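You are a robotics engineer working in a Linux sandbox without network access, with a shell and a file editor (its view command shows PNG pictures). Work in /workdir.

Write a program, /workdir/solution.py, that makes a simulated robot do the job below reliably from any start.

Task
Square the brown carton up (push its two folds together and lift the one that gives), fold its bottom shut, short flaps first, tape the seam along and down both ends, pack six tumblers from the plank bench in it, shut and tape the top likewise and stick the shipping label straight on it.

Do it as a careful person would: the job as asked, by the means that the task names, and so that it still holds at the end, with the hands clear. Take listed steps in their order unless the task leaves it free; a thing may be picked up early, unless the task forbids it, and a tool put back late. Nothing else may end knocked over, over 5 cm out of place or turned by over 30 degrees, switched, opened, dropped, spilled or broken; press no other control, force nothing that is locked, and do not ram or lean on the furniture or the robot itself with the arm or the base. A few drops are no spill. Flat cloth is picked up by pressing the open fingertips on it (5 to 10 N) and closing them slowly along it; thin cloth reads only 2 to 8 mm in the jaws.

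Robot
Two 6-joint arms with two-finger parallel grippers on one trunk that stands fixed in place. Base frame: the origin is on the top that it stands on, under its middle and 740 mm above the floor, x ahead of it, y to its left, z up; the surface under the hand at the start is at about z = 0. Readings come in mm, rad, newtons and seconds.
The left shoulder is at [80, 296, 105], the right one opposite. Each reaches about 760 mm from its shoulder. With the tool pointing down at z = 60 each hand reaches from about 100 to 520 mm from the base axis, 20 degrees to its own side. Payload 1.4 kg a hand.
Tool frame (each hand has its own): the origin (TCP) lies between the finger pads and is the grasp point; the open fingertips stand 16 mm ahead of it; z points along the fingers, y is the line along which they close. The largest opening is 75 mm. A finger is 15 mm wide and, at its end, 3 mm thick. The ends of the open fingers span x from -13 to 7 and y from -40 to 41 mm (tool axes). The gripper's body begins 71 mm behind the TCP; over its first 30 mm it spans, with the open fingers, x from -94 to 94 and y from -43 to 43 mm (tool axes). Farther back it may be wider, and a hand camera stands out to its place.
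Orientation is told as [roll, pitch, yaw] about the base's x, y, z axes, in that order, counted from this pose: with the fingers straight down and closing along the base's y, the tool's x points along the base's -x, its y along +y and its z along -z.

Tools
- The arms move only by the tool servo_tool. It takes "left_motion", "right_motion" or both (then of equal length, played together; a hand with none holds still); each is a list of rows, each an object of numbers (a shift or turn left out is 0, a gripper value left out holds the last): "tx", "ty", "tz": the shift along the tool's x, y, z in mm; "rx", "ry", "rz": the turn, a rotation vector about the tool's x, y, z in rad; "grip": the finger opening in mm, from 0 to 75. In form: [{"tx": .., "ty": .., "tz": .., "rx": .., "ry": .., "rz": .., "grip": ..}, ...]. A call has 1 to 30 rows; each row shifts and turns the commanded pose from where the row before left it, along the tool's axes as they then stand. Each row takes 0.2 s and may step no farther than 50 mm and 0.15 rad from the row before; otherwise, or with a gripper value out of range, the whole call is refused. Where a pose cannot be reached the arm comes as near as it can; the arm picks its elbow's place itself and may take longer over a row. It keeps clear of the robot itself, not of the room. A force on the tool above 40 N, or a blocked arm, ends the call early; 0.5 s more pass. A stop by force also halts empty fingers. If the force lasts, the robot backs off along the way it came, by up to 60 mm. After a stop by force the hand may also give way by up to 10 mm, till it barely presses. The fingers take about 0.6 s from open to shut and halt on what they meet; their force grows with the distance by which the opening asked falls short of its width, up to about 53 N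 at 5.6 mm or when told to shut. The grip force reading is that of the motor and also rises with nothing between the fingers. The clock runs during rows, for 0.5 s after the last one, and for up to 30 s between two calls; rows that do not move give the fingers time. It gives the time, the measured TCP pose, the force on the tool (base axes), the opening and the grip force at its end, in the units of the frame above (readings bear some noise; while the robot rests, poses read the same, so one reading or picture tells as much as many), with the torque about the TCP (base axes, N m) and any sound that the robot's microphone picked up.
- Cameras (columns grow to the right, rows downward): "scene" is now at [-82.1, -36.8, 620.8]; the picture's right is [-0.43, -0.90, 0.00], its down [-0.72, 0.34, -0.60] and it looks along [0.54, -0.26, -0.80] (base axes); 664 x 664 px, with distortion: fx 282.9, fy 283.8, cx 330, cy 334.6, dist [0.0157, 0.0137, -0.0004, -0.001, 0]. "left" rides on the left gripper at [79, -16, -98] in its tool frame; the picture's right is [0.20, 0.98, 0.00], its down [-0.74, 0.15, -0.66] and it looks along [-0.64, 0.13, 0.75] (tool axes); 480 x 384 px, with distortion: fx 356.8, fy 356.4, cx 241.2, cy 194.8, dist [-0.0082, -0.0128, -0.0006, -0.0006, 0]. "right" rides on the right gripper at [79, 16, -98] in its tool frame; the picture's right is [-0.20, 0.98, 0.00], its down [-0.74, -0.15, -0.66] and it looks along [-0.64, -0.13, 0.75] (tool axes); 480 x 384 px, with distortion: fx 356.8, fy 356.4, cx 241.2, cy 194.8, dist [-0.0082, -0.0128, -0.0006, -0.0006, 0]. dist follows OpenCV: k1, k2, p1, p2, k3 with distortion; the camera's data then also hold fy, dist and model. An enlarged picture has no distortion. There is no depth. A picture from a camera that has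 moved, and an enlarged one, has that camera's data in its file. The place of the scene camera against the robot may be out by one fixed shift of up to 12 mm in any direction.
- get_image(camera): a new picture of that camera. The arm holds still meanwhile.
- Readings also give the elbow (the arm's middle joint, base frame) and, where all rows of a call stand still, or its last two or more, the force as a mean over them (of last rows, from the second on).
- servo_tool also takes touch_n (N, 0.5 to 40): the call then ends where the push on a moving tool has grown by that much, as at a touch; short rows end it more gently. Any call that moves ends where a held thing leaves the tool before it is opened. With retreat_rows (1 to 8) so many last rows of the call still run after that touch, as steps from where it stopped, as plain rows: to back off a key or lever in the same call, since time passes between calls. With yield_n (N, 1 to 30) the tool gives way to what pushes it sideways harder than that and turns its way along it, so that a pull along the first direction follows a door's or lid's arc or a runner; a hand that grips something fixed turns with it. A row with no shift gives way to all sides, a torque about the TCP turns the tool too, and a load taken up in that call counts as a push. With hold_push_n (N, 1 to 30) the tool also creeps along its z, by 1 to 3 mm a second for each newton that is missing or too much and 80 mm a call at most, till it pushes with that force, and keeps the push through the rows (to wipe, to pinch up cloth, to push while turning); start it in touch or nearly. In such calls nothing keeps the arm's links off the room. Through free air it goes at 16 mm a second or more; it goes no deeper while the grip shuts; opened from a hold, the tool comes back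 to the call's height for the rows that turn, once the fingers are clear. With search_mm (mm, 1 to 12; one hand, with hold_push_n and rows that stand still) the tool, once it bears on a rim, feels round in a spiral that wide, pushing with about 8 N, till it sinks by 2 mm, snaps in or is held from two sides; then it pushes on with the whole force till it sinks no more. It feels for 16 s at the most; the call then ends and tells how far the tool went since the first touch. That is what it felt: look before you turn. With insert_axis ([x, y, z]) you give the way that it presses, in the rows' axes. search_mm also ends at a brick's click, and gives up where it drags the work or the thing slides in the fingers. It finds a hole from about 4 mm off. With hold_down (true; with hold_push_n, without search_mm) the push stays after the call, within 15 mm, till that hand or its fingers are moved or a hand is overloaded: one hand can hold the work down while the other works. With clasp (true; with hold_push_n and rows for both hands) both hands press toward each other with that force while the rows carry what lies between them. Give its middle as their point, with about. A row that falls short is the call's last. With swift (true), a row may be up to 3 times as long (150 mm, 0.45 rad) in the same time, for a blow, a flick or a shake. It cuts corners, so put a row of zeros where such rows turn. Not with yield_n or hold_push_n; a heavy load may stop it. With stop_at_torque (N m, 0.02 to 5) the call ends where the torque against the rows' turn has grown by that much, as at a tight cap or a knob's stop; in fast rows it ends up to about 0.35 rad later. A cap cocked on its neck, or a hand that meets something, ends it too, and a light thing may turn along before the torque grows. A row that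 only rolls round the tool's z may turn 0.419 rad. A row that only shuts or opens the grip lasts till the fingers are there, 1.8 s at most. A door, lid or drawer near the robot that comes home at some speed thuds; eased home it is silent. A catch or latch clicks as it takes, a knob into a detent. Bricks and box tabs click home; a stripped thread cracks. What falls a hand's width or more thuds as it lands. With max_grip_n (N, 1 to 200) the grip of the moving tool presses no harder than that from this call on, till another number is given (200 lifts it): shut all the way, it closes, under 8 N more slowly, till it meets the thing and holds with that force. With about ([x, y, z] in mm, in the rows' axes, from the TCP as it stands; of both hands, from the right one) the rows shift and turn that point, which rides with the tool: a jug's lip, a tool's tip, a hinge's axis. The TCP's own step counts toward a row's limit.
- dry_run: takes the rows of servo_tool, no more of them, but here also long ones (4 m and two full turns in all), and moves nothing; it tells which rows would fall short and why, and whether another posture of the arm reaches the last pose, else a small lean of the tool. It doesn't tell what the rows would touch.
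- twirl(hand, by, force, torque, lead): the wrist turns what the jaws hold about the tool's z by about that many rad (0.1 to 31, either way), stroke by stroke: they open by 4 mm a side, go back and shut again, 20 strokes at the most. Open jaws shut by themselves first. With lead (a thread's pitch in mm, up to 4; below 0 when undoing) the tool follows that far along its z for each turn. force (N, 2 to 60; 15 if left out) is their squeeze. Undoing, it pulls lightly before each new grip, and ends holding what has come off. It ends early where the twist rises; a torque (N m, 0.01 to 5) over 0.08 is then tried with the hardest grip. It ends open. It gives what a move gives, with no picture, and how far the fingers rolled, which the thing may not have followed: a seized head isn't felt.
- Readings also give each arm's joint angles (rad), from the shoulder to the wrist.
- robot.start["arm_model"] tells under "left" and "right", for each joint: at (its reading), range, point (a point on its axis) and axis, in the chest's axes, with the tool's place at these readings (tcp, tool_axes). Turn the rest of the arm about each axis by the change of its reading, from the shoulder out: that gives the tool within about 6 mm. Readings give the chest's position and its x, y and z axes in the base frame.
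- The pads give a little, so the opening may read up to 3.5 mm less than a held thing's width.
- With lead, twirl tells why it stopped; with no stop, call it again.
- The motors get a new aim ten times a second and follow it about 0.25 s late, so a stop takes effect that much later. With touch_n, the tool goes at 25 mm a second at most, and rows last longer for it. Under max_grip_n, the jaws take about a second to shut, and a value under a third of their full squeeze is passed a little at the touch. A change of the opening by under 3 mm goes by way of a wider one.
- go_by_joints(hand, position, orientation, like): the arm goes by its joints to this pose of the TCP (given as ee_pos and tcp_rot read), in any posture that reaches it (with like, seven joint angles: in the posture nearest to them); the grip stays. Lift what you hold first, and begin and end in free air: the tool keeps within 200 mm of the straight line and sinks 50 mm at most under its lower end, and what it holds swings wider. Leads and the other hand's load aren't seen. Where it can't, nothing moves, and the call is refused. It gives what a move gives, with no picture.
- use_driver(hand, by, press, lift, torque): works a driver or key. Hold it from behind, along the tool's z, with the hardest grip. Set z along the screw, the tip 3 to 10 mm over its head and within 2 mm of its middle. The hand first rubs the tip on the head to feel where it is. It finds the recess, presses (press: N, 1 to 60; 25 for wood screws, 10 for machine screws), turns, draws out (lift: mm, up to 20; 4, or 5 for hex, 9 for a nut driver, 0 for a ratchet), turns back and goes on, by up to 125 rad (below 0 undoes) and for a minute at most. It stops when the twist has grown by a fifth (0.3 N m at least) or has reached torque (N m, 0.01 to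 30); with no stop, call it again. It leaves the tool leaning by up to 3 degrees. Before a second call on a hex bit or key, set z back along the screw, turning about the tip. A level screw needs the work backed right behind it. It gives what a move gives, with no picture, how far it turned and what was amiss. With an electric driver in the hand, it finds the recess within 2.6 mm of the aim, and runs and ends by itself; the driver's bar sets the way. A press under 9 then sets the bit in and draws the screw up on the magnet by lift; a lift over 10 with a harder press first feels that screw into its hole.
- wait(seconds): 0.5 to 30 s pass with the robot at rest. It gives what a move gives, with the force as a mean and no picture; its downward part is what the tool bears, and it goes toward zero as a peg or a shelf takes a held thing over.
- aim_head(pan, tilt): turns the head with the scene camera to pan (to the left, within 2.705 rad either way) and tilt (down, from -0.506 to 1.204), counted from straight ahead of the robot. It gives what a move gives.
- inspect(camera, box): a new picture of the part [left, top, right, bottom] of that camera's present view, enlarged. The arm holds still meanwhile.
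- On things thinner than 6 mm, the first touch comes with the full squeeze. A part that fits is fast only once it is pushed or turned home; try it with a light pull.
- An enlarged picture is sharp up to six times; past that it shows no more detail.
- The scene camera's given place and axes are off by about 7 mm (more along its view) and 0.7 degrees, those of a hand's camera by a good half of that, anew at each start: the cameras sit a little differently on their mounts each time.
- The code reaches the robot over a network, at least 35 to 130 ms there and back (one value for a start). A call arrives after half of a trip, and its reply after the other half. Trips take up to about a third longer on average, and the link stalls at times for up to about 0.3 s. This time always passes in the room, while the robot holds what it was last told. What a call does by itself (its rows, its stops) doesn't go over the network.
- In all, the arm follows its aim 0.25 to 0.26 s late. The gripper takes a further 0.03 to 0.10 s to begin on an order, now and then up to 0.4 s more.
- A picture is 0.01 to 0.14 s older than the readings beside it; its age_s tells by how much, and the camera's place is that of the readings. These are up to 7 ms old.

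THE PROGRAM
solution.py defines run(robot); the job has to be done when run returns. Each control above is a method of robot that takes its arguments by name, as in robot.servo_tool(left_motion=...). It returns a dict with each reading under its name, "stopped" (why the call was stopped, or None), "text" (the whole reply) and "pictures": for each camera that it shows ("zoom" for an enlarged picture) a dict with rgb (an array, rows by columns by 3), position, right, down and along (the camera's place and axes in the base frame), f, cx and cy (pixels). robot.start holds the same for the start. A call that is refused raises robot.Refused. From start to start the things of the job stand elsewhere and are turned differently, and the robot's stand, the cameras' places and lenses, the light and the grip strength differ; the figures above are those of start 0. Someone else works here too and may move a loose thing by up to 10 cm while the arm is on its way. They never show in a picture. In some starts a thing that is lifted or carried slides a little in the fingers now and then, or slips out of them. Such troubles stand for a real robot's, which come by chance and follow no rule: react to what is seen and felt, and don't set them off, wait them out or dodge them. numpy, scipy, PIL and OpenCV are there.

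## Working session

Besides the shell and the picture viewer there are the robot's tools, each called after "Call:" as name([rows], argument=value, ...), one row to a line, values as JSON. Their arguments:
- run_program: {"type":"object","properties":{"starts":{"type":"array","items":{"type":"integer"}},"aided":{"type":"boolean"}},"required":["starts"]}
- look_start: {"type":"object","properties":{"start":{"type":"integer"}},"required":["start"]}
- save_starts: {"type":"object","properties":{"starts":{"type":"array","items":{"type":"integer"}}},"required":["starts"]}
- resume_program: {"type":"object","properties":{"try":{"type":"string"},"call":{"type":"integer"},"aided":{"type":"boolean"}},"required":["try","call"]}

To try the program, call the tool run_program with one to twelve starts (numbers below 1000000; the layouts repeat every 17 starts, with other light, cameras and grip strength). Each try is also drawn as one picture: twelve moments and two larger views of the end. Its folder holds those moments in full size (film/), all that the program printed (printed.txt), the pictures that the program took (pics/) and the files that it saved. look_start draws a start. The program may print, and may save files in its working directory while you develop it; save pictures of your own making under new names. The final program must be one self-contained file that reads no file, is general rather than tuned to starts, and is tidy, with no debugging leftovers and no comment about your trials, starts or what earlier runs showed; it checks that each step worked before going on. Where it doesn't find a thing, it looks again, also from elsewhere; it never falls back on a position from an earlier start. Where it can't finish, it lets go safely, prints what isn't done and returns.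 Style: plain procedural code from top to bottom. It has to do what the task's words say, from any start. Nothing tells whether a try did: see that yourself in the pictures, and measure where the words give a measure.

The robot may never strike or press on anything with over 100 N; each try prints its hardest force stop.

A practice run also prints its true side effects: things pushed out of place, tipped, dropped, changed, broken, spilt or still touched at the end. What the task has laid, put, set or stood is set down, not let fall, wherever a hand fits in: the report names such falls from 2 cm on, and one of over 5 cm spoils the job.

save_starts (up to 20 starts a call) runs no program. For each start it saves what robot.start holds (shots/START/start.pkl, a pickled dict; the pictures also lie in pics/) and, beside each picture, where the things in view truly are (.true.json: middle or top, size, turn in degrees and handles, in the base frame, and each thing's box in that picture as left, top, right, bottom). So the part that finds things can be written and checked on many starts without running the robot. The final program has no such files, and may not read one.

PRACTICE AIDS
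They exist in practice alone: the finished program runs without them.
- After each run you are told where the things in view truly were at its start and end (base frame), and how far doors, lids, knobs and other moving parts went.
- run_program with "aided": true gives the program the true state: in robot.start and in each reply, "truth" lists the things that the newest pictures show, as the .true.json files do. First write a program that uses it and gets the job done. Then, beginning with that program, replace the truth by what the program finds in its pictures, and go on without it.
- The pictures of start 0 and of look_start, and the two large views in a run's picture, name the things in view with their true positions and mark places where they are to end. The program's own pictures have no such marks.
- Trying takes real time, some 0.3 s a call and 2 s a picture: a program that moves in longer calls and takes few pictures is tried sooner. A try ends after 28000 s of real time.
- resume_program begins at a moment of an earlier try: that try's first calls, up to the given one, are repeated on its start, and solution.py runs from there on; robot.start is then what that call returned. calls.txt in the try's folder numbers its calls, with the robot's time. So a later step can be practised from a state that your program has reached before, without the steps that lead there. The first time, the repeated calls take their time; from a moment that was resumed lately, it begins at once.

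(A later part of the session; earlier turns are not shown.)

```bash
    fold_flap_pair(STATE['carton'], 72, 162, (57, 57), 0.45, 0, 90)
    see_carton((STATE['carton'], BOTTOM_FOLDED), (STATE['carton'], HALF_FOLDED))
    if min(see_flaps(2, 3)) < 35:
        raise Trouble('a long bottom flap has not stayed down')


def tape_shut(shut, depth):
    bring_carton(SITE)
    loose = STATE['shape']
    take_gun()
    whole = tape_seam(shut, depth)
    park('left')
    put_gun_down()
    park('right')
    if see_carton((STATE['carton'], shut), (STATE['carton'], loose)) is not shut or not tape_shows() or not whole:
        raise Trouble('the tape does not run unbroken along the seam and down both ends')


def tape_bottom():
    tape_shut(BOTTOM_TAPED, 52)


def turn_upright():
    tip_over(BOTTOM_TAPED, ON_END, SITE, 0, 74)
    tip_over(ON_END, UPRIGHT, SITE, 0, 74)
    bring_carton(SITE)
    park('left', 'right')


def pack():
    see_tumblers()
    for _ in range(20):
        if len(STATE['packed']) == 6:
            return
        pack_next()
    raise Trouble('not all tumblers are packed')


def fold_top_short_flaps():
    bring_carton(SITE)
    angles = see_flaps(0, 1)
    carton = crease_top_short_flaps([h for h, angle in zip(('left', 'right'), angles) if angle < 52])
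    see_carton((carton, TOP_CREASED), (carton, UPRIGHT))
    if min(see_flaps(0, 1)) < 52:
        raise Trouble('a short top flap has not stayed down')


def fold_top():
    travel({h: 0 for h in SIDE}, **{h: at_top_end(h, STATE['carton'], -22, 46) for h in SIDE})
    hold_top_short_flaps()
    fold_top_long_flaps()
    note_carton(STATE['carton'], TOP_FOLDED)
    park('left', 'right')
    see_carton((STATE['carton'], TOP_FOLDED), (STATE['carton'], TOP_CREASED))
    if min(see_flaps(2, 3)) < 38:
        raise Trouble('a long top flap has not stayed down')


def tape_top():
    tape_shut(TOP_TAPED, 43)


def return_gun():
    home = STATE['homes']['gun']
    for _ in range(4):
        see_gun()
        distance = max(np.linalg.norm(apply(STATE['gun'], p) - apply(home, p)) for p in (0 * X, ROLL))
        print('gun from home', distance, np.degrees(apart(STATE['gun'], home)[1]))  # DEV
        if distance < 35 and apart(STATE['gun'], home)[1] < 0.3:
            return
        drag_gun(home)
    raise Trouble('the tape gun is not back in its place')


def stick_label():
    if 'labelled' not in STATE:
        see_label()
        for _ in range(3):
            margin, site, hand, pick, lay, help_poses, spot, azimuth, up = label_plan()
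            if site is STATE['carton']:
                break
            bring_carton(site)
        if margin < 0 or site is not STATE['carton']:
            raise Trouble('the hands have no room to bring the label to the carton')
        STATE['label spot'] = inverse(site) @ spot
        lay_label(hand, pick, lay, help_poses, azimuth, up)
    see_carton()
    label, size = fit_label(STATE['carton view'], STATE['carton'] @ STATE['label spot'])
    if np.abs(size - (100, 76)).max() > 15:
        raise Trouble('the label does not lie on the carton')
    smooth_label(label)
    see_carton()
    label, size = fit_label(STATE['carton view'], label)
    print('label', (inverse(STATE['carton']) @ label)[:2, 3], np.degrees(yaw_of(inverse(STATE['carton']) @ label)), size)  # DEV
    if abs(np.sin(yaw_of(inverse(STATE['carton']) @ label))) > 0.14:
        print('The label is not quite straight.')


def return_feeder():
    label, home = STATE['label'], STATE['homes']['label']
    distance = apart(label, home)[0]
    if distance > 38:
        goal = between(label, home, 1 - 20 / distance)
        outline = apply(goal, FEEDER_OUTLINE[:-4])
        here = STATE['carton']
        for site in [here] + LABEL_SITES:
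            note_carton(site, TOP_TAPED)
            if solid_distance(outline, STATE['solids']['carton']).min() > 10 and feeder_clasp(goal)[0] > 5:
                break
        note_carton(here, TOP_TAPED)
        bring_carton(site)
        slide_feeder(goal, lambda: None)


def withdraw():
    """Sets down what the hands hold and takes them clear."""
    for hand in SIDE:
        name, spot, _ = STATE['holding'].get(hand, (None, None, None))
        if name and name != 'label' and gap(hand) < 10:
            let_go(hand, 62)
            name = None
        if name is None and gap(hand) < 10:
            set_grip(hand, 20)
        STATE['command'][hand] = read_pose(hand)
        STATE['astray'].add(hand)
        if np.abs(true_joints(hand, aim(hand)) - PARKED).max() > 0.2:
            move(step=15, **{hand: max((raised(hand, aim(hand), up) for up in (60, 30, 0)), key=lambda T: reach_margin(hand, T) > 0)})
        realign(hand)
    for hand, (name, spot, _) in list(STATE['holding'].items()):
        if OTHER[hand] not in STATE['holding']:
            park(OTHER[hand])
        if name == 'gun':
            put_gun_down()
        elif name != 'label':
            put_tumbler(hand, spot)
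    park('left', 'right')


def look_again():
    """After a mishap: where the carton and the loose things are now."""
    if 'homes' in STATE:
        if STATE['shape'] is FLAT:
            note_carton(search('carton', flat_carton_in), FLAT)
        else:
            see_carton()
        if len(STATE['packed']) < 6:
            see_tumblers()
        if 'labelled' not in STATE:
            see_label()


STEPS = [(calibrate, 'calibrating the arms'), (survey, 'finding the things'), (make_room, 'making room'),
         (square_up, 'squaring the carton up'), (stand_bottom_up, 'standing it bottom up'),
         (fold_bottom_short_flaps, 'folding the short bottom flaps'), (fold_bottom_long_flaps, 'folding the long bottom flaps'),
         (tape_bottom, 'taping the bottom'), (turn_upright, 'turning the carton upright'), (pack, 'packing the tumblers'),
         (fold_top_short_flaps, 'folding the short top flaps'), (fold_top, 'folding the long top flaps'),
         (tape_top, 'taping the top'), (return_gun, 'putting the tape gun back'), (stick_label, 'sticking the label on'),
         (return_feeder, 'putting the label feeder back')]


def see_through(step, words):
    """Does a step, and takes it up again a few times where it goes wrong. Tells whether it got done."""
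    for tried in range(DEV_TRIES):
        try:
            if tried:
                withdraw()
                look_again()
            step()
            return True
        except (Trouble, STATE['robot'].Refused) as trouble:
            print('While %s: %s' % (words, trouble))
            DEV_TROUBLE(step, tried)  # DEV
    return False


def run(robot):
    begin(robot)
    for k, (step, words) in enumerate(STEPS):
        if not see_through(step, words):
            try:
                withdraw()
            except (Trouble, robot.Refused) as trouble:
                print('The hands are not clear: %s' % trouble)
            print('Not done: ' + ', '.join(words for _, words in STEPS[k:]) + '.')
            return
    print('The carton is packed, taped and labelled.')
E
ls src
```

```text
a_kin.py
b_move.py
b_room.py
c_cam.py
d_cal.py
e_see.py
e_see2.py
f_look.py
g_shift.py
h_tumbler.py
i_turn.py
j_flaps.py
k_tape.py
l_label.py
z_job.py
```

```bash
cd /workdir; ls; wc -l src/*; cat build.py; cat b; cat o; cat dev.py
```

```text
__pycache__
b
build.py
calib0.py
calib1.py
cam.py
dev.py
devlib.py
dry.py
e.py
kin.py
layouts.pkl
mont.py
mot.py
o
pickcal.py
pics
plan.py
runs
sheet.py
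shots
solution.py
src
src_old
start0
t.py
t2.py
v
   151 src/a_kin.py
   221 src/b_move.py
   179 src/b_room.py
   110 src/c_cam.py
    90 src/d_cal.py
   319 src/e_see.py
    70 src/e_see2.py
   175 src/f_look.py
   139 src/g_shift.py
   162 src/h_tumbler.py
   126 src/i_turn.py
   109 src/j_flaps.py
   205 src/k_tape.py
   113 src/l_label.py
   264 src/z_job.py
  2433 total
import sys,glob
src=''.join(open(f).read() for f in sorted(glob.glob('/workdir/src/*.py')))
if sys.argv[1]=='final':
    src='\n'.join(l for l in src.split('\n') if '# DEV' not in l)
else:
    src=src.replace('\ndef run(robot)','\ndef final_run(robot)')+'\n'+open('/workdir/dev.py').read()+'\n'+open(sys.argv[1]).read()
compile(src,'solution.py','exec')
open('/workdir/solution.py','w').write(src)
#!/bin/bash
cd /workdir; python3 build.py e.py && python3 dry.py | sed -E 's/ +short \[[^]]*\]//g' | grep -v '^$'
#!/bin/bash
d=$(ls -d /workdir/runs/* | tail -1); echo $d; sed -E 's/ +short / ~/g; s/ (K|L|R|Kb|Fb|Lb|Rb)=(8[7-9]|90)[.0-9]*//g; s/C=\(\[[^)]*\) //; s/,None//g' $d/printed.txt | grep -v '^$' | cut -c1-${1:-330}
# ---- development harness (never part of the final program)
import pickle, time, json, os, traceback
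np.set_printoptions(precision=2, suppress=True, linewidth=220)
DEV = {'calls': 0, 't0': time.time()}
class Counted:
    def __init__(s, robot): s._r = robot; s.start = robot.start; s.Refused = robot.Refused
    def __getattr__(s, name):
        f = getattr(s._r, name)
        def g(**kw):
            DEV['calls'] += 1
            r = f(**kw)
            if name == 'servo_tool':
                with open('log.pkl', 'ab') as o: pickle.dump((DEV['calls'], dict(STATE['command']), {k: v for k, v in r.items() if k != 'pictures'}), o)
            return r
        return g
def DEV_VIEW(name, view):
    os.makedirs('views', exist_ok=True)
    pickle.dump({k: v for k, v in view.items() if k != 'rgb'} | {'name': name, 'truth': STATE.get('truth'), 'hands': {h: where(h) for h in SIDE}, 'q': {h: ik(h, read_pose(h))[0] for h in SIDE}, 'gaps': {h: gap(h) for h in SIDE}}, open('views/%03d.pkl' % DEV['calls'], 'wb'))
    view['call'] = DEV['calls']
    cv2.imwrite('views/%03d.png' % DEV['calls'], view['rgb'][..., ::-1], [cv2.IMWRITE_PNG_COMPRESSION, 1])
def mark(name):
    pickle.dump(({k: v for k, v in STATE.items() if k != 'robot'}, DEV['calls']), open('mark_%s.pkl' % name, 'wb'))
    print('MARK', name, 'call', DEV['calls'], 'clock', STATE['reading']['clock'], 'real', round(time.time() - DEV['t0']))
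def restore(run, name):
    st, DEV['calls'] = pickle.load(open('/workdir/runs/%s/mark_%s.pkl' % (run, name), 'rb'))
    STATE.update(st)
    STATE['reading'] = dict(STATE['reading'])
def show(h, tag=''):
    T = where(h); C = aim(h)
    print(tag, h, 'p', T[:3, 3].round(1), 'p-cmd', (T[:3, 3] - C[:3, 3]).round(1), 'rot', np.degrees(turn_vector(T[:3, :3] @ C[:3, :3].T)).round(1), 'F', force(h), 'gap', gap(h), STATE['reading'][h + '_grip_force'])
def truth(*keys):
    return [t for t in (STATE.get('truth') or []) if any(k in t['name'] for k in keys)]
def angles():
    short = lambda n: ''.join({'back': 'K', 'bottom': 'b', 'top': 't', 'flap': '', 'wall': ''}.get(w, w[0].upper()) for w in n.split()[2:]) or 'C'
    print('  ', ' '.join(sorted('%s=%s' % (short(t['name']), t.get('now') if 'now' in t else (t.get('centre') or t.get('top'), t.get('yaw'), t.get('tilt'))) for t in truth('brown carton'))).replace('.0,', ',').replace(', ', ','))
def down(yaw=0, tilt=0, az=None):
    az = yaw if az is None else az
    return rz(az) @ ry(-tilt) @ rz(yaw - az) @ TOOL_DOWN
def goto(grips=None, **ps):
    qs = {}
    for h, T in ps.items():
        q = true_joints(h, T); assert reach_margin(h, T) > 0, (h, T, q); qs[h] = q
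    return swing(grips, **qs)
def run(robot):
    begin(Counted(robot))
    try:
        experiment()
    except Exception:
        print(traceback.format_exc()[-1200:])
    mark('end')
def dirn(az,t): return vec(np.sin(t)*np.cos(az),np.sin(t)*np.sin(az),-np.cos(t))
def tipped(tip,R): return pose(np.asarray(tip,float)-R@[3,0,16],R)
def hand_pts(h,g=0):
    P=[]
    for s in (1,-1):
        for x,z,th in ((7,16,2),(-4,16,2),(7,-15,7),(-35,-15,7),(7,-40,18),(-62,-42,18),(-92,-58,27),(-92,-70,27),(7,-58,27),(7,-70,27),(-45,-58,27)):
            P+=[(x,s*g/2,z),(x,s*(g/2+th),z)]
        P+=[(x,s*43,z) for x in (-92,-45,5) for z in (-70,-95)]
    P+=[(-44+30*np.cos(a),30*np.sin(a),z) for a in np.arange(0,6.28,0.785) for z in (-120,-150,-190)]
    cy=-16*SIDE[h]
    P+=[(90+a,cy+b,-116+c) for a,b,c in ((18,0,0),(-18,0,0),(0,15,0),(0,-15,0),(0,0,18),(0,0,-18))]+[(x,cy/2,-123) for x in (10,35,60)]
    return np.array(P,float)
def clear(h,T,g=0):
    P=apply(T,hand_pts(h,g)); q,m=ik(h,T); J=arm_chain(h,q)[1]
    body=P[hand_pts(h,g)[:,2]<-30]
    def seg(a,b):
        t=np.clip((P-a)@(b-a)/((b-a)@(b-a)),0,1); return np.linalg.norm(P-a-t[:,None]*(b-a),axis=1).min()
    return dict(reach=round(m,2),bench=round(body[:,2].min()),base=round(seg(vec(60,300*SIDE[h],0),vec(60,300*SIDE[h],110))-50),upper=round(seg(J[0],J[1])-35),mast=round(seg(vec(0,0,0),vec(0,0,600))-45))
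def wedge(az,t,up=1):
    """closing line in the vertical plane of the tilt"""
    a=dirn(az,t); return tool_axes(a,up*Z)
rad=np.radians
def snap(pts=((40,200,0),(300,-220,0),(40,-220,0),(300,200,150))):
    v=look_at(pts); angles(); return v
def tip(h,y=0): return apply(where(h),[3,y,16])
def feel(h,by,n=9,y=0):
    s=move(**{h:shifted(aim(h),by)},step=5,options={'touch_n':n}); print('feel',h,tip(h,y).round(1),bool(s)); return tip(h,y)
def at(p,R,local): return pose(np.asarray(p,float)-R@np.asarray(local,float),R)
def gun_at(p,az,e):
    d=vec(np.cos(az),np.sin(az),0); u=-(np.cos(e)*d+np.sin(e)*Z); w=-np.sin(e)*d+np.cos(e)*Z
    return at(p,np.column_stack([u,w,np.cross(u,w)]),ROLLER)
def wrench(h):
    qc=ik(h,STATE['command'][h])[0]; q=ik(h,read_pose(h))[0]
    return ((q-qc)*STIFFNESS).round(2)
def gunpose(): return where('right')@inverse(STATE['grip'])
def gshow(tag=''):
    G=gunpose(); print(tag,'roller',apply(G,ROLLER).round(1),'elev',np.degrees(np.arcsin(-G[2,0])).round(1),'lean',np.degrees(np.arcsin(G[2,2])).round(1),'F',force('right'),'gap',gap('right'),[l for l in STATE['reading']['text'].split('\n') if 'sound' in l or 'heard' in l])
def gun_cmd(p,az,e,F=(0,0,0)):
    return pushing('right',gun_at(p,az,rad(e))@STATE['grip'],F,apply(inverse(STATE['grip']),ROLLER))
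def eye(h,p,target,roll=0):
    """tool pose whose camera sits at p and looks at target; best roll"""
    M=inverse(read_pose(h))@camera_from(STATE['start_pics'][h])['T'] if 0 else CAM_IN_TOOL[h]
    best=None
    for r in np.arange(-3.1,3.1,0.1):
        T=pose(p,tool_axes(np.asarray(target,float)-p,Z+1e-3)@rz(r))@inverse(M); m=reach_margin(h,T); c=clear(h,T,0)
        sc=min(m,0.4)+0.002*T[2,3] if c['bench']>25 and c['base']>30 and c['upper']>30 and c['mast']>0 and T[2,3]>40 and m>0.05 else -9
        if best is None or sc>best[0]: best=(sc,T)
    assert best[0]>-9
    return best[1]
CAM_IN_TOOL={h:pose((79,-16*s,-98),Rotation.from_matrix(np.array([[0.2*s,0.98,0],[-0.74,0.15*s,-0.66],[-0.64,0.13*s,0.75]]).T).as_matrix()) for h,s in SIDE.items()}
def gun_on(p,d,N,e):
    d=unit(d); N=unit(N); e=rad(e); u=-(np.cos(e)*d+np.sin(e)*N); w=-np.sin(e)*d+np.cos(e)*N
    return at(p,np.column_stack([u,w,np.cross(u,w)]),ROLLER)
def gun_push(G,F=(0,0,0)): return pushing('right',G@STATE['grip'],F,apply(inverse(STATE['grip']),ROLLER))
def said():
    t=[l for l in STATE['reading']['text'].split('\n') if not l.startswith(('left_','right_','clock','chest','head'))]
    print('SAID',[l[:160] for l in t][:4])
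def find_R(h,tips,azs,tilts,g=0,extra=None):
    best=None
    for az in azs:
        for t in tilts:
            for r in np.arange(-3.1,3.1,0.2):
                R=down(az,t)@rz(r); sc=9
                for p in tips:
                    T=tipped(p,R); m=reach_margin(h,T)
                    if m<0.03: sc=-9; break
                    c=clear(h,T,g); sc=min(sc,m,(c['bench']-10)/100,(c['base']-25)/100,(c['upper']-25)/100,(c['mast']+10)/100)
                    if extra: sc=min(sc,extra(T))
                if best is None or sc>best[0]: best=(sc,R,az,t,r)
    print('find_R',np.round([best[0],*best[2:]],2)); return best[1]
def rect(a,b,fw=X): return np.array([s*a*fw+t*b*Z for s in (1,-1) for t in (1,-1)])
BOX=((100,150,0),(300,-150,0),(100,-150,230),(300,150,230),(100,150,230))
def flap_pose(hinge,inw,th,r,lean,F=0,lift=0):
    th=rad(th); along=np.cos(th)*Z+np.sin(th)*inw; n=np.cos(th)*inw-np.sin(th)*Z
    return on_wall(hinge+r*along-(2+lift)*n,inw,0*Z,np.pi/2-rad(lean)),F*n

def palm(p,inw,lean=0.12): return on_wall(p,inw,0*Z,lean)
DRY=os.getcwd()=='/tmp/dry'
def true_carton(expect):
    if DRY: return expect
    e=yaw_of(expect); best=None
    for t in truth('brown carton'):
        if t['name']=='brown carton' or t['name'].endswith('back wall'):
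            if t['name']=='brown carton': yaw=e+wrap(2*(rad(t['yaw'])-e))/2; best=(t.get('centre') or t['middle'],yaw)
    p,yaw=best; n=rz(yaw)@Y
    c=min((vec(*p[:2],0)+s*72*n for s in (1,-1)),key=lambda c:np.linalg.norm(c-expect[:3,3]))
    print('true carton',c,np.degrees(yaw)); return pose(c,rz(yaw))
def eye2(h,target,az,dists=(170,210,250),els=(15,25,35,45),spread=(0,20,-20,40,-40)):
    """roomy pose whose camera looks at target from azimuth az (deg)"""
    target=np.asarray(target,float); ways=[]
    for d,el,da in sorted(itertools.product(dists,els,spread),key=lambda o:o[0]/60+o[1]/15+abs(o[2])/20):
        a,e=rad(az+da),rad(el); p=target+d*vec(np.cos(a)*np.cos(e),np.sin(a)*np.cos(e),np.sin(e))
        for r in np.arange(-3.1,3.1,0.3):
            T=pose(p,tool_axes(target-p,Z)@rz(r))@inverse(CAM_IN_TOOL[h])
            if T[2,3]>35 and reach_margin(h,T)>0.08: ways.append([T])
    m,w=roomiest(h,ways,gap(h),other=arm_at(OTHER[h])); print('eye',h,round(m),apply(w[0]@CAM_IN_TOOL[h],(0,0,0)).round()); return w[0]
def peek(h,target,az,**k):
    travel(**{h:eye2(h,target,az,**k)}); v=look(h)
    if v is not None:
        c=np.clip(project(v,target),[110,88],[370,296]); look(h,[*(c-[110,88]),*(c+[110,88])])
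```

```bash
cd /workdir; cat src/a_kin.py src/b_move.py src/b_room.py
```

```text
import itertools

import numpy as np
import cv2
from scipy.ndimage import gaussian_filter1d, map_coordinates
from scipy.optimize import least_squares
from scipy.spatial.distance import cdist
from scipy.spatial.transform import Rotation

# ---------------------------------------------------------------- geometry

SIDE = {'left': 1, 'right': -1}
OTHER = {'left': 'right', 'right': 'left'}
TOOL_DOWN = np.diag([-1.0, 1.0, -1.0])
Q_LOW = np.array([-2.583, -1.536, 0.035, -1.536, 0.035, -2.059])
Q_HIGH = np.array([3.019, 2.059, 3.054, 1.536, 3.107, 2.059])
UPPER_ARM, FOREARM, FOREARM_BEND, WRIST, HAND, CRANK = 264.0, 252.2, 0.2402, 74.0, 166.3, 44.0
X, Y, Z = np.eye(3)
TIP = np.array([3.0, 0.0, 16.0])


def vec(*values):
    return np.array(values, float)


def unit(v):
    return np.asarray(v, float) / np.linalg.norm(v)


def wrap(angle):
    return (angle + np.pi) % (2 * np.pi) - np.pi


def rx(a):
    c, s = np.cos(a), np.sin(a)
    return np.array([[1, 0, 0], [0, c, -s], [0, s, c]])


def ry(a):
    c, s = np.cos(a), np.sin(a)
    return np.array([[c, 0, s], [0, 1, 0], [-s, 0, c]])


def rz(a):
    c, s = np.cos(a), np.sin(a)
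    return np.array([[c, -s, 0], [s, c, 0], [0, 0, 1]])


def turn_matrix(rotvec):
    return cv2.Rodrigues(np.asarray(rotvec, float))[0]


def turn_vector(R):
    return Rotation.from_matrix(R).as_rotvec()


def pose(position=(0, 0, 0), R=None):
    T = np.eye(4)
    T[:3, 3] = position
    if R is not None:
        T[:3, :3] = R
    return T


def place(x, y, degrees):
    return pose((x, y, 0), rz(np.radians(degrees)))


def yaw_of(T):
    return np.arctan2(T[1, 0], T[0, 0])


def inverse(T):
    return pose(-T[:3, :3].T @ T[:3, 3], T[:3, :3].T)


def apply(T, points):
    return np.asarray(points, float) @ T[:3, :3].T + T[:3, 3]


def shifted(T, by):
    return pose(T[:3, 3] + by, T[:3, :3])


def tool_axes(along, closing):
    """Tool orientation from the fingers' direction and their closing line."""
    z = unit(along)
    y = unit(closing - np.dot(closing, z) * z)
    return np.column_stack([np.cross(y, z), y, z])


def leaning(azimuth, tilt):
    """Fingers that point down and, by tilt, toward the azimuth; their closing line stays level."""
    return rz(azimuth) @ ry(-tilt) @ TOOL_DOWN


def fingers_at(tip, R, point=TIP):
    return pose(np.asarray(tip, float) - R @ point, R)


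def on_wall(spot, inward, twist, lean):
    """Both fingertips on an upright wall, their line twisted from level and the hand leaning over it."""
    closing = turn_matrix(twist) @ np.cross(Z, inward)
    return fingers_at(spot, tool_axes(np.cos(lean) * inward + np.sin(lean) * np.cross(closing, inward), closing))


def arm_chain(hand, q):
    """Tool pose and the shoulder, elbow, two wrist points and the wrist motor's end for joint angles q."""
    s = -SIDE[hand]
    swing = rz(s * q[0])
    shoulder = vec(60, 300 * SIDE[hand], 105.1) + 20 * swing[:, 0]
    elbow = shoulder + UPPER_ARM * swing @ ry(q[1])[:, 2]
    knuckle = elbow + FOREARM * swing @ ry(q[1] + q[2] - FOREARM_BEND)[:, 2]
    B = swing @ ry(q[1] + q[2] + q[3])
    wrist = knuckle + WRIST * B[:, 2]
    R = B @ rx(s * (q[4] - np.pi / 2)) @ rz(s * q[5])
    return pose(wrist + R @ [CRANK, 0, HAND], R), np.array([shoulder, elbow, knuckle, wrist, wrist - 72 * B[:, 0]])


def fk(hand, q):
    return arm_chain(hand, q)[0]


def ik(hand, T):
    """Joint angles for a tool pose, and their least distance from a limit (below 0: out of reach)."""
    s = -SIDE[hand]
    w = T[:3, 3] - T[:3, :3] @ [CRANK, 0, HAND] - [60, 300 * SIDE[hand], 105.1]
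    swing = np.arctan2(w[1], w[0])
    M = rz(-swing) @ T[:3, :3]
    side, pitch = -np.arcsin(np.clip(M[1, 2], -1, 1)), np.arctan2(M[0, 2], M[2, 2])
    N = (ry(pitch) @ rx(side)).T @ M
    u, v = np.hypot(w[0], w[1]) - 20 - WRIST * np.sin(pitch), w[2] - WRIST * np.cos(pitch)
    c = (u * u + v * v - UPPER_ARM ** 2 - FOREARM ** 2) / (2 * UPPER_ARM * FOREARM)
    bend = np.arccos(np.clip(c, -1, 1))
    q2 = np.arctan2(u, v) - np.arctan2(FOREARM * np.sin(bend), UPPER_ARM + FOREARM * np.cos(bend))
    q3 = bend + FOREARM_BEND
    q = vec(s * swing, q2, q3, wrap(pitch - q2 - q3), np.pi / 2 + s * side, s * np.arctan2(N[1, 0], N[0, 0]))
    return q, min((q - Q_LOW).min(), (Q_HIGH - q).min(), 4 * (1 - c))


def gravity_load(hand, q):
    """Rough torque (N m) that the arm's own weight puts on each joint."""
    T, (shoulder, elbow, knuckle, wrist, _) = arm_chain(hand, q)
    places = np.array([(shoulder + elbow) / 2, (elbow + knuckle) / 2, (knuckle + wrist) / 2, wrist,
                       wrist + T[:3, :3] @ [5, 0, 80]])
    weights = 9.81e-3 * vec(1.2, 1.0, 0.45, 0.4, 0.7)
    swing = rz(-SIDE[hand] * q[0])
    load = np.zeros(6)
    for joint, first, point in ((1, 0, shoulder), (2, 1, elbow), (3, 2, knuckle)):
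        load[joint] = weights[first:] @ ((places[first:] - point) @ swing[:, 0])
    return load


# ---------------------------------------------------------------- moving

STATE = {}
STIFFNESS = vec(80, 80, 80, 10.5, 10.5, 10.5)


class Trouble(Exception):
    """A step of the job could not be done."""


def begin(robot):
    STATE.update(robot=robot, reading=robot.start, scene_fix=np.eye(4),
                 sag=np.zeros(6), load={h: (0, None) for h in SIDE},
                 offset={h: np.zeros(6) for h in SIDE}, shift={h: np.zeros(3) for h in SIDE},
                 mount={h: np.eye(4) for h in SIDE}, solids={}, astray=set(), tumblers={}, holding={}, packed=[], held={h: np.zeros((0, 3)) for h in SIDE})
    STATE['command'] = {h: read_pose(h) for h in SIDE}


def read_joints(hand, reading=None):
    return np.delete((reading or STATE['reading'])[hand + '_joint angles'], 2)


def read_pose(hand, reading=None):
    reading = reading or STATE['reading']
    R = Rotation.from_euler('xyz', reading[hand + '_tcp_rot']).as_matrix() @ TOOL_DOWN
    return pose(reading[hand + '_ee_pos'], R)


def joint_error(hand, q):
    return STATE['offset'][hand] + STATE['sag'] * gravity_load(hand, q)


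def to_true(hand, T):
    """Where the tool truly is when it reads T."""
    q = ik(hand, T)[0]
    return true_pose(hand, q + joint_error(hand, q))


def true_pose(hand, q):
    return shifted(fk(hand, q), STATE['shift'][hand])


def true_joints(hand, T):
    return ik(hand, shifted(T, -STATE['shift'][hand]))[0]


def motor_joints(hand, T):
    q = true_joints(hand, T)
    return q - joint_error(hand, q - joint_error(hand, q)) + load_lead(hand, q)


def load_lead(hand, q):
    """How far the motors' aims must lead for the joints to bear what the hand carries."""
    weight, centre = STATE['load'][hand]
    return 1e-3 * weight * jacobian(hand, q, centre)[2] / STIFFNESS if weight else np.zeros(6)


def where(hand):
    return to_true(hand, read_pose(hand))


def aim(hand):
    told = ik(hand, STATE['command'][hand])[0]
    q = told + joint_error(hand, told)
    for _ in range(3):
        read = told - load_lead(hand, q)
        q = read + joint_error(hand, read)
    return true_pose(hand, q)


def jacobian(hand, q, point):
    """How a point of the tool shifts (mm) and how the tool turns for each joint."""
    T = fk(hand, q)
    others = [fk(hand, q + 1e-4 * step) for step in np.eye(6)]
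    return np.array([np.r_[apply(U, point) - apply(T, point), turn_vector(U[:3, :3] @ T[:3, :3].T)]
                     for U in others]).T / 1e-4


def pushing(hand, T, push, point=TIP):
    """The pose to ask for so that the soft arm, held at T, pushes with that force (N) at a point of the tool."""
    q = true_joints(hand, T)
    return true_pose(hand, q + 1e-3 * jacobian(hand, q, point)[:3].T @ np.asarray(push, float) / STIFFNESS)


def tip_in(frame, hand, point=TIP):
    return apply(inverse(frame) @ where(hand), point)


def gap(hand):
    return STATE['reading'][hand + '_finger_gap']


def reach_margin(hand, T):
    q, margin = ik(hand, shifted(T, -STATE['shift'][hand]))
    q = q - STATE['offset'][hand]
    return min(margin, (q - Q_LOW).min(), (Q_HIGH - q).min())


def apart(A, B):
    """Distance (mm) and angle (rad) between two poses."""
    cosine = (np.trace(A[:3, :3].T @ B[:3, :3]) - 1) / 2
    return np.linalg.norm(A[:3, 3] - B[:3, 3]), np.arccos(np.clip(cosine, -1, 1))


def between(A, B, share):
    turn = turn_vector(A[:3, :3].T @ B[:3, :3])
    return pose(A[:3, 3] + share * (B[:3, 3] - A[:3, 3]), A[:3, :3] @ turn_matrix(share * turn))


def play(paths, grips=None, **options):
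    """Runs the hands through equally long lists of true poses, a row each. Tells whether it ended at a touch."""
    count = len(next(iter(paths.values())))
    for first in range(0, count, 30):
        motions = {}
        for hand, path in paths.items():
            rows = []
            for T in path[first:first + 30]:
                goal = fk(hand, motor_joints(hand, T))
                step = inverse(STATE['command'][hand]) @ goal
                row = dict(zip(('tx', 'ty', 'tz', 'rx', 'ry', 'rz'),
                               map(float, [*step[:3, 3], *turn_vector(step[:3, :3])])))
                if grips and hand in grips:
                    row['grip'] = float(grips[hand])
                rows.append(row)
                STATE['command'][hand] = goal
            motions[hand + '_motion'] = rows
        reading = STATE['reading'] = STATE['robot'].servo_tool(**motions, **options)
        if 'out of reach' in reading['text'] or reading['stopped']:
            print('   STOP', [l[:150] for l in reading['text'].split('\n') if ('stopped' in l and 'as was asked' not in l) or 'out of reach' in l])  # DEV
            STATE['astray'] |= set(paths)
        if reading['stopped']:
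            for hand in paths:
                STATE['command'][hand] = read_pose(hand)
            if 'touch_n' in options:
                return True
            raise Trouble('a move ended early: %s' % reading['stopped'])
    return False


def realign(hand):
    """After a move that ended early, gives the arm its aim anew as a whole pose. Needs free air."""
    if hand in STATE['astray']:
        T = STATE['command'][hand]
        angles = Rotation.from_matrix(T[:3, :3] @ TOOL_DOWN).as_euler('xyz')
        try:
            STATE['reading'] = STATE['robot'].go_by_joints(
                hand=hand, position=T[:3, 3].tolist(), orientation=angles.tolist(),
                like=np.insert(ik(hand, T)[0], 2, 0).tolist())
            STATE['astray'].discard(hand)
        except STATE['robot'].Refused as refusal:
            print('the %s arm keeps its aim: %s' % (hand, refusal))


def move(step=30.0, turn=0.11, grips=None, options=None, **goals):
    """Straight lines through true poses; lists for two hands are passed point by point together."""
    goals = {h: g if isinstance(g, list) else [g] for h, g in goals.items()}
    last = {h: aim(h) for h in goals}
    paths = {h: [] for h in goals}
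    for k in range(max(map(len, goals.values()))):
        ends = {h: g[min(k, len(g) - 1)] for h, g in goals.items()}
        spans = np.array([apart(last[h], ends[h]) for h in goals])
        count = max(1, int(np.ceil((spans / [step, turn]).max() - 1e-6)))
        for h in goals:
            paths[h] += [between(last[h], ends[h], (i + 1) / count) for i in range(count)]
        last = ends
    for h, path in paths.items():
        if min(reach_margin(h, T) for T in path) < 0:
            raise Trouble('the %s hand cannot reach along its way' % h)
    return play(paths, grips, **(options or {}))


def steer(hand, T, push=(0, 0, 0), lead=(0, 0, 0), within=5.0, rounds=2, axes=(1, 1, 1), step=10.0):
    """Brings the fingertips to a pose against what resists, aiming beyond it by what they fall short along the axes.
    Gives that lead, to be kept for the next stretch."""
    for _ in range(rounds):
        move(step=step, **{hand: shifted(pushing(hand, T, push), lead)})
        short = (apply(T, TIP) - apply(where(hand), TIP)) * axes
        if np.linalg.norm(short) < within:
            break
        lead = np.clip(lead + short, -25, 25)
    return lead


def feel_down(hand, point=TIP):
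    """Lowers the hand till that point of it touches, and gives the height there."""
    if not move(step=5, options={'touch_n': 9}, **{hand: shifted(aim(hand), -40 * Z)}):
        raise Trouble('the %s hand does not feel the bench' % hand)
    return apply(where(hand), point)[2]


def pause(seconds):
    STATE['reading'] = STATE['robot'].wait(seconds=seconds)


def bear_down(hand, T, push):
    """Presses on what lies under the fingertips at T."""
    steer(hand, T, -push * Z, rounds=3, within=3, axes=(1, 1, 0))


def joint_path(hand, waypoints, step=42.0):
    path = []
    for qa, qb in zip(waypoints, waypoints[1:]):
        probes = [true_pose(hand, qa + (qb - qa) * k / 8) for k in range(9)]
        spans = np.array([apart(A, B) for A, B in zip(probes, probes[1:])])
        count = max(1, int(np.ceil(8 * (spans / [step, step / 320]).max())))
        path += [true_pose(hand, qa + (qb - qa) * (k + 1) / count) for k in range(count)]
    return path


def swing(grips=None, **goals):
    """Moves by the joints to true joint angles."""
    paths = {h: joint_path(h, [true_joints(h, aim(h)), np.asarray(q, float)]) for h, q in goals.items()}
    count = max(map(len, paths.values()))
    return play({h: p + p[-1:] * (count - len(p)) for h, p in paths.items()}, grips)


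def set_grip(hand, opening, **options):
    play({hand: [aim(hand)]}, {hand: opening}, **options)
    return gap(hand)


# ---------------------------------------------------------------- room to move

def hand_points(hand, opening):
    """Points on the outline of a gripper and its camera, in the tool's frame."""
    points = []
    for s in (1, -1):
        for x, z, thick in ((7, 16, 2), (-4, 16, 2), (7, -15, 7), (-35, -15, 7), (7, -40, 18), (-62, -42, 18),
                            (-92, -58, 27), (-45, -58, 27), (7, -58, 27)):
            points += [(x, s * opening / 2, z), (x, s * min(opening / 2 + thick, 56), z)]
        points += [(x, s * 43, z) for x in (-92, -45, 5) for z in (-70, -95)]
    points += [(-CRANK + 30 * np.cos(a), 30 * np.sin(a), z) for a in np.arange(8) * np.pi / 4 for z in (-120, -155, -190)]
    side = -16 * SIDE[hand]
    points += [vec(90, side, -116) + 18 * s * axis for s in (1, -1) for axis in np.eye(3)]
    return np.array(points + [(x, side / 2, -123) for x in (10, 35, 60)], float)


def line_distance(points, a, b):
    share = np.clip((points - a) @ (b - a) / ((b - a) @ (b - a)), 0, 1)
    return np.linalg.norm(points - a - share[:, None] * (b - a), axis=1).min()


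def postures(hand, T, outline):
    """Points of a hand and its arm, as they truly stand and as the robot reckons them, with the thickness around each."""
    q = true_joints(hand, T)
    clouds = []
    for angles, shift in ((q, STATE['shift'][hand]), (q - joint_error(hand, q), 0)):
        tool, joints = arm_chain(hand, angles)
        arm = joints[:-1, None] + np.linspace(0, 1, 6)[:, None] * np.diff(joints, axis=0)[:, None]
        clouds.append(np.vstack([arm.reshape(-1, 3), apply(tool, outline)]) + shift)
    return clouds, np.r_[np.full(24, 36), np.zeros(len(outline))]


def body_room(hand, clouds):
    margin, foot = np.inf, vec(60, 300 * SIDE[hand], 0)
    for cloud, shift in zip(clouds, (STATE['shift'][hand], 0)):
        arm, points = cloud[:24], cloud[24:]
        margin = min(margin, line_distance(points - shift, foot, foot + 110 * Z) - 80,
                     line_distance(points, arm[0], arm[5]) - 62, line_distance(points, 0 * Z, 600 * Z) - 32,
                     line_distance(points, 0 * Z, 30 * Z) - 55, line_distance(arm, 0 * Z, 600 * Z) - 62)
    return margin


def bench_room(cloud, outline):
    return min(cloud[24:][outline[:, 2] < -30, 2].min() - 5, cloud[12:24, 2].min() - 45)


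def room(hand, T, outline):
    """The least of a pose's margins, in mm: to the bench, to the robot's own body and (scaled) to the joints' limits."""
    margin = 100 * reach_margin(hand, T)
    if margin < 0:
        return margin
    clouds = postures(hand, T, outline)[0]
    return min(margin, body_room(hand, clouds), bench_room(clouds[0], outline))


def pushing_room(hand, T, push, opening=0):
    """The margin to the robot's own body and to the joints' limits of the aim for a push."""
    T = pushing(hand, T, push)
    return min(100 * reach_margin(hand, T) + 15, body_room(hand, postures(hand, T, hand_points(hand, opening))[0][1:] * 2))


def raised(hand, T, height):
    """The pose that much higher, leaning away from the arm's base as little as the wrist allows."""
    across = unit(np.cross(T[:3, 3] - [60, 300 * SIDE[hand], 0], Z))
    poses = [pose(T[:3, 3] + height * Z, turn_matrix(tilt * across) @ T[:3, :3]) for tilt in np.arange(0, 0.8, 0.04)]
    return next((U for U in poses if reach_margin(hand, U) > 0.08), poses[0])


def solid(frame, *spans):
    """A box, given by its spans along the frame's axes."""
    return inverse(frame @ pose(np.mean(spans, 1))), np.ptp(spans, axis=1) / 2


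def solid_distance(points, box):
    over = np.abs(apply(box[0], points)) - box[1]
    return np.linalg.norm(np.maximum(over, 0), axis=-1) + np.minimum(over.max(-1), 0)


def arm_at(hand, T=None, opening=None):
    """The points of an arm, for the other one to keep clear of."""
    return postures(hand, aim(hand) if T is None else T, hand_points(hand, gap(hand) if opening is None else opening))


def clearance(hand, T, outline, ignore=(), other=None, floor=-np.inf):
    """Like room, and also to the things on the bench, to the other arm, and of the lowest point to a floor."""
    margin = 100 * reach_margin(hand, T)
    if margin < 0:
        return margin - 30
    clouds, thick = postures(hand, T, outline)
    margin = min(margin + 15, body_room(hand, clouds), bench_room(clouds[0], outline))
    load = apply(T, STATE['held'][hand])
    points, around = np.vstack([clouds[0], load]), np.r_[thick, np.zeros(len(load))]
    margin = min(margin, points[:, 2].min() - floor)
    for name, box in STATE['solids'].items():
        if name not in ignore:
            margin = min(margin, (solid_distance(points, box) - around).min())
    if other is not None:
        for own, size, theirs in ((points, around, other[0][0]), (clouds[1], thick, other[0][1])):
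            margin = min(margin, (cdist(own, theirs) - size[:, None] - other[1]).min() - 10)
    return margin


def joint_ways(first, last):
    """Lists of joint angles to pass: straight, then more and more raised, then by ever wider detours."""
    yield [first, last]
    lift = vec(0, 1, 1, 1, 1, 0)
    for up, over in sorted(itertools.product((0, 0.3, 0.6, 1), repeat=2), key=sum)[1:]:
        yield [first] + [q + share * lift * (PARKED - q) for q, share in ((first, up), (last, over)) if share] + [last]
    chance = np.random.default_rng(0)
    for spread in np.linspace(0.15, 0.7, 300):
        vias = first + np.outer((0.3, 0.7), last - first) + spread * (chance.normal(size=6) + chance.normal(size=(2, 6)) / 2)
        yield [first, *np.clip(vias, Q_LOW + 0.25, Q_HIGH - 0.25), last]


def plan_way(hand, goal, opening, other):
    """The first of these ways that keeps 25 mm from everything, or as much as its ends allow."""
    outline = hand_points(hand, opening)
    ends = [(T[:3, 3], clearance(hand, T, outline, other=other, floor=0)) for T in (aim(hand), goal)]
    best = (-np.inf, None)
    for way in joint_ways(true_joints(hand, aim(hand)), true_joints(hand, goal)):
        spare = np.inf
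        for q in np.vstack([np.linspace(a, b, 2 + int(np.abs(b - a).max() / 0.07))[1:] for a, b in zip(way, way[1:])]):
            T = true_pose(hand, q)
            needed = min(25, *(margin - 4 + 0.15 * np.linalg.norm(T[:3, 3] - end) for end, margin in ends))
            spare = min(spare, clearance(hand, T, outline, other=other, floor=0) - needed)
            if spare < best[0]:
                break
        best = max(best, (spare, way), key=lambda option: option[0])
        if spare >= 0:
            break
    if best[0] < 0 or min(m for _, m in ends) < 8: print('   tight way', hand, round(best[0]), [round(m) for _, m in ends])  # DEV
    if best[0] < -18:
        raise Trouble('no free way for the %s arm' % hand)
    return joint_path(hand, best[1])


def travel(grips=None, **goals):
    """Takes one hand or both through free air to poses that may lie far off."""
    paths = {}
    for hand, goal in goals.items():
        if reach_margin(hand, goal) < 0:
            raise Trouble('the %s hand cannot reach its goal' % hand)
        opening = max((grips or {}).get(hand, 0), gap(hand))
        paths[hand] = plan_way(hand, goal, opening, None if OTHER[hand] in goals else arm_at(OTHER[hand]))
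    count = max(map(len, paths.values()))
    paths = {h: p + p[-1:] * (count - len(p)) for h, p in paths.items()}
    if len(paths) == 2 and min(clearance('left', A, hand_points('left', 75), STATE['solids'], arm_at('right', B, 75))
                               for A, B in list(zip(paths['left'], paths['right']))[2:-2] or [goals.values()]) < 0:
        for hand, goal in goals.items():
            travel(grips, **{hand: goal})
    else:
        play(paths, grips)
    for hand in goals:
        realign(hand)


def park(*hands):
    goals = {h: true_pose(h, PARKED) for h in hands if np.abs(true_joints(h, aim(h)) - PARKED).max() > 0.05}
    if goals:
        travel(**goals)


def roomiest(hand, ways, opening=0, ignore=(), other=None, extra=lambda T: np.inf, ample=25):
    """Of several lists of poses, the first with ample clearance or else the clearest, and its margin."""
    outline = hand_points(hand, opening)
    best = (-np.inf, None)
    for way in ways:
        margin = ample
        for T in way:
            margin = min(margin, clearance(hand, T, outline, ignore, other), extra(T))
            if margin <= best[0]:
                break
        else:
            best = (margin, way)
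            if margin >= ample:
                break
    return best
```

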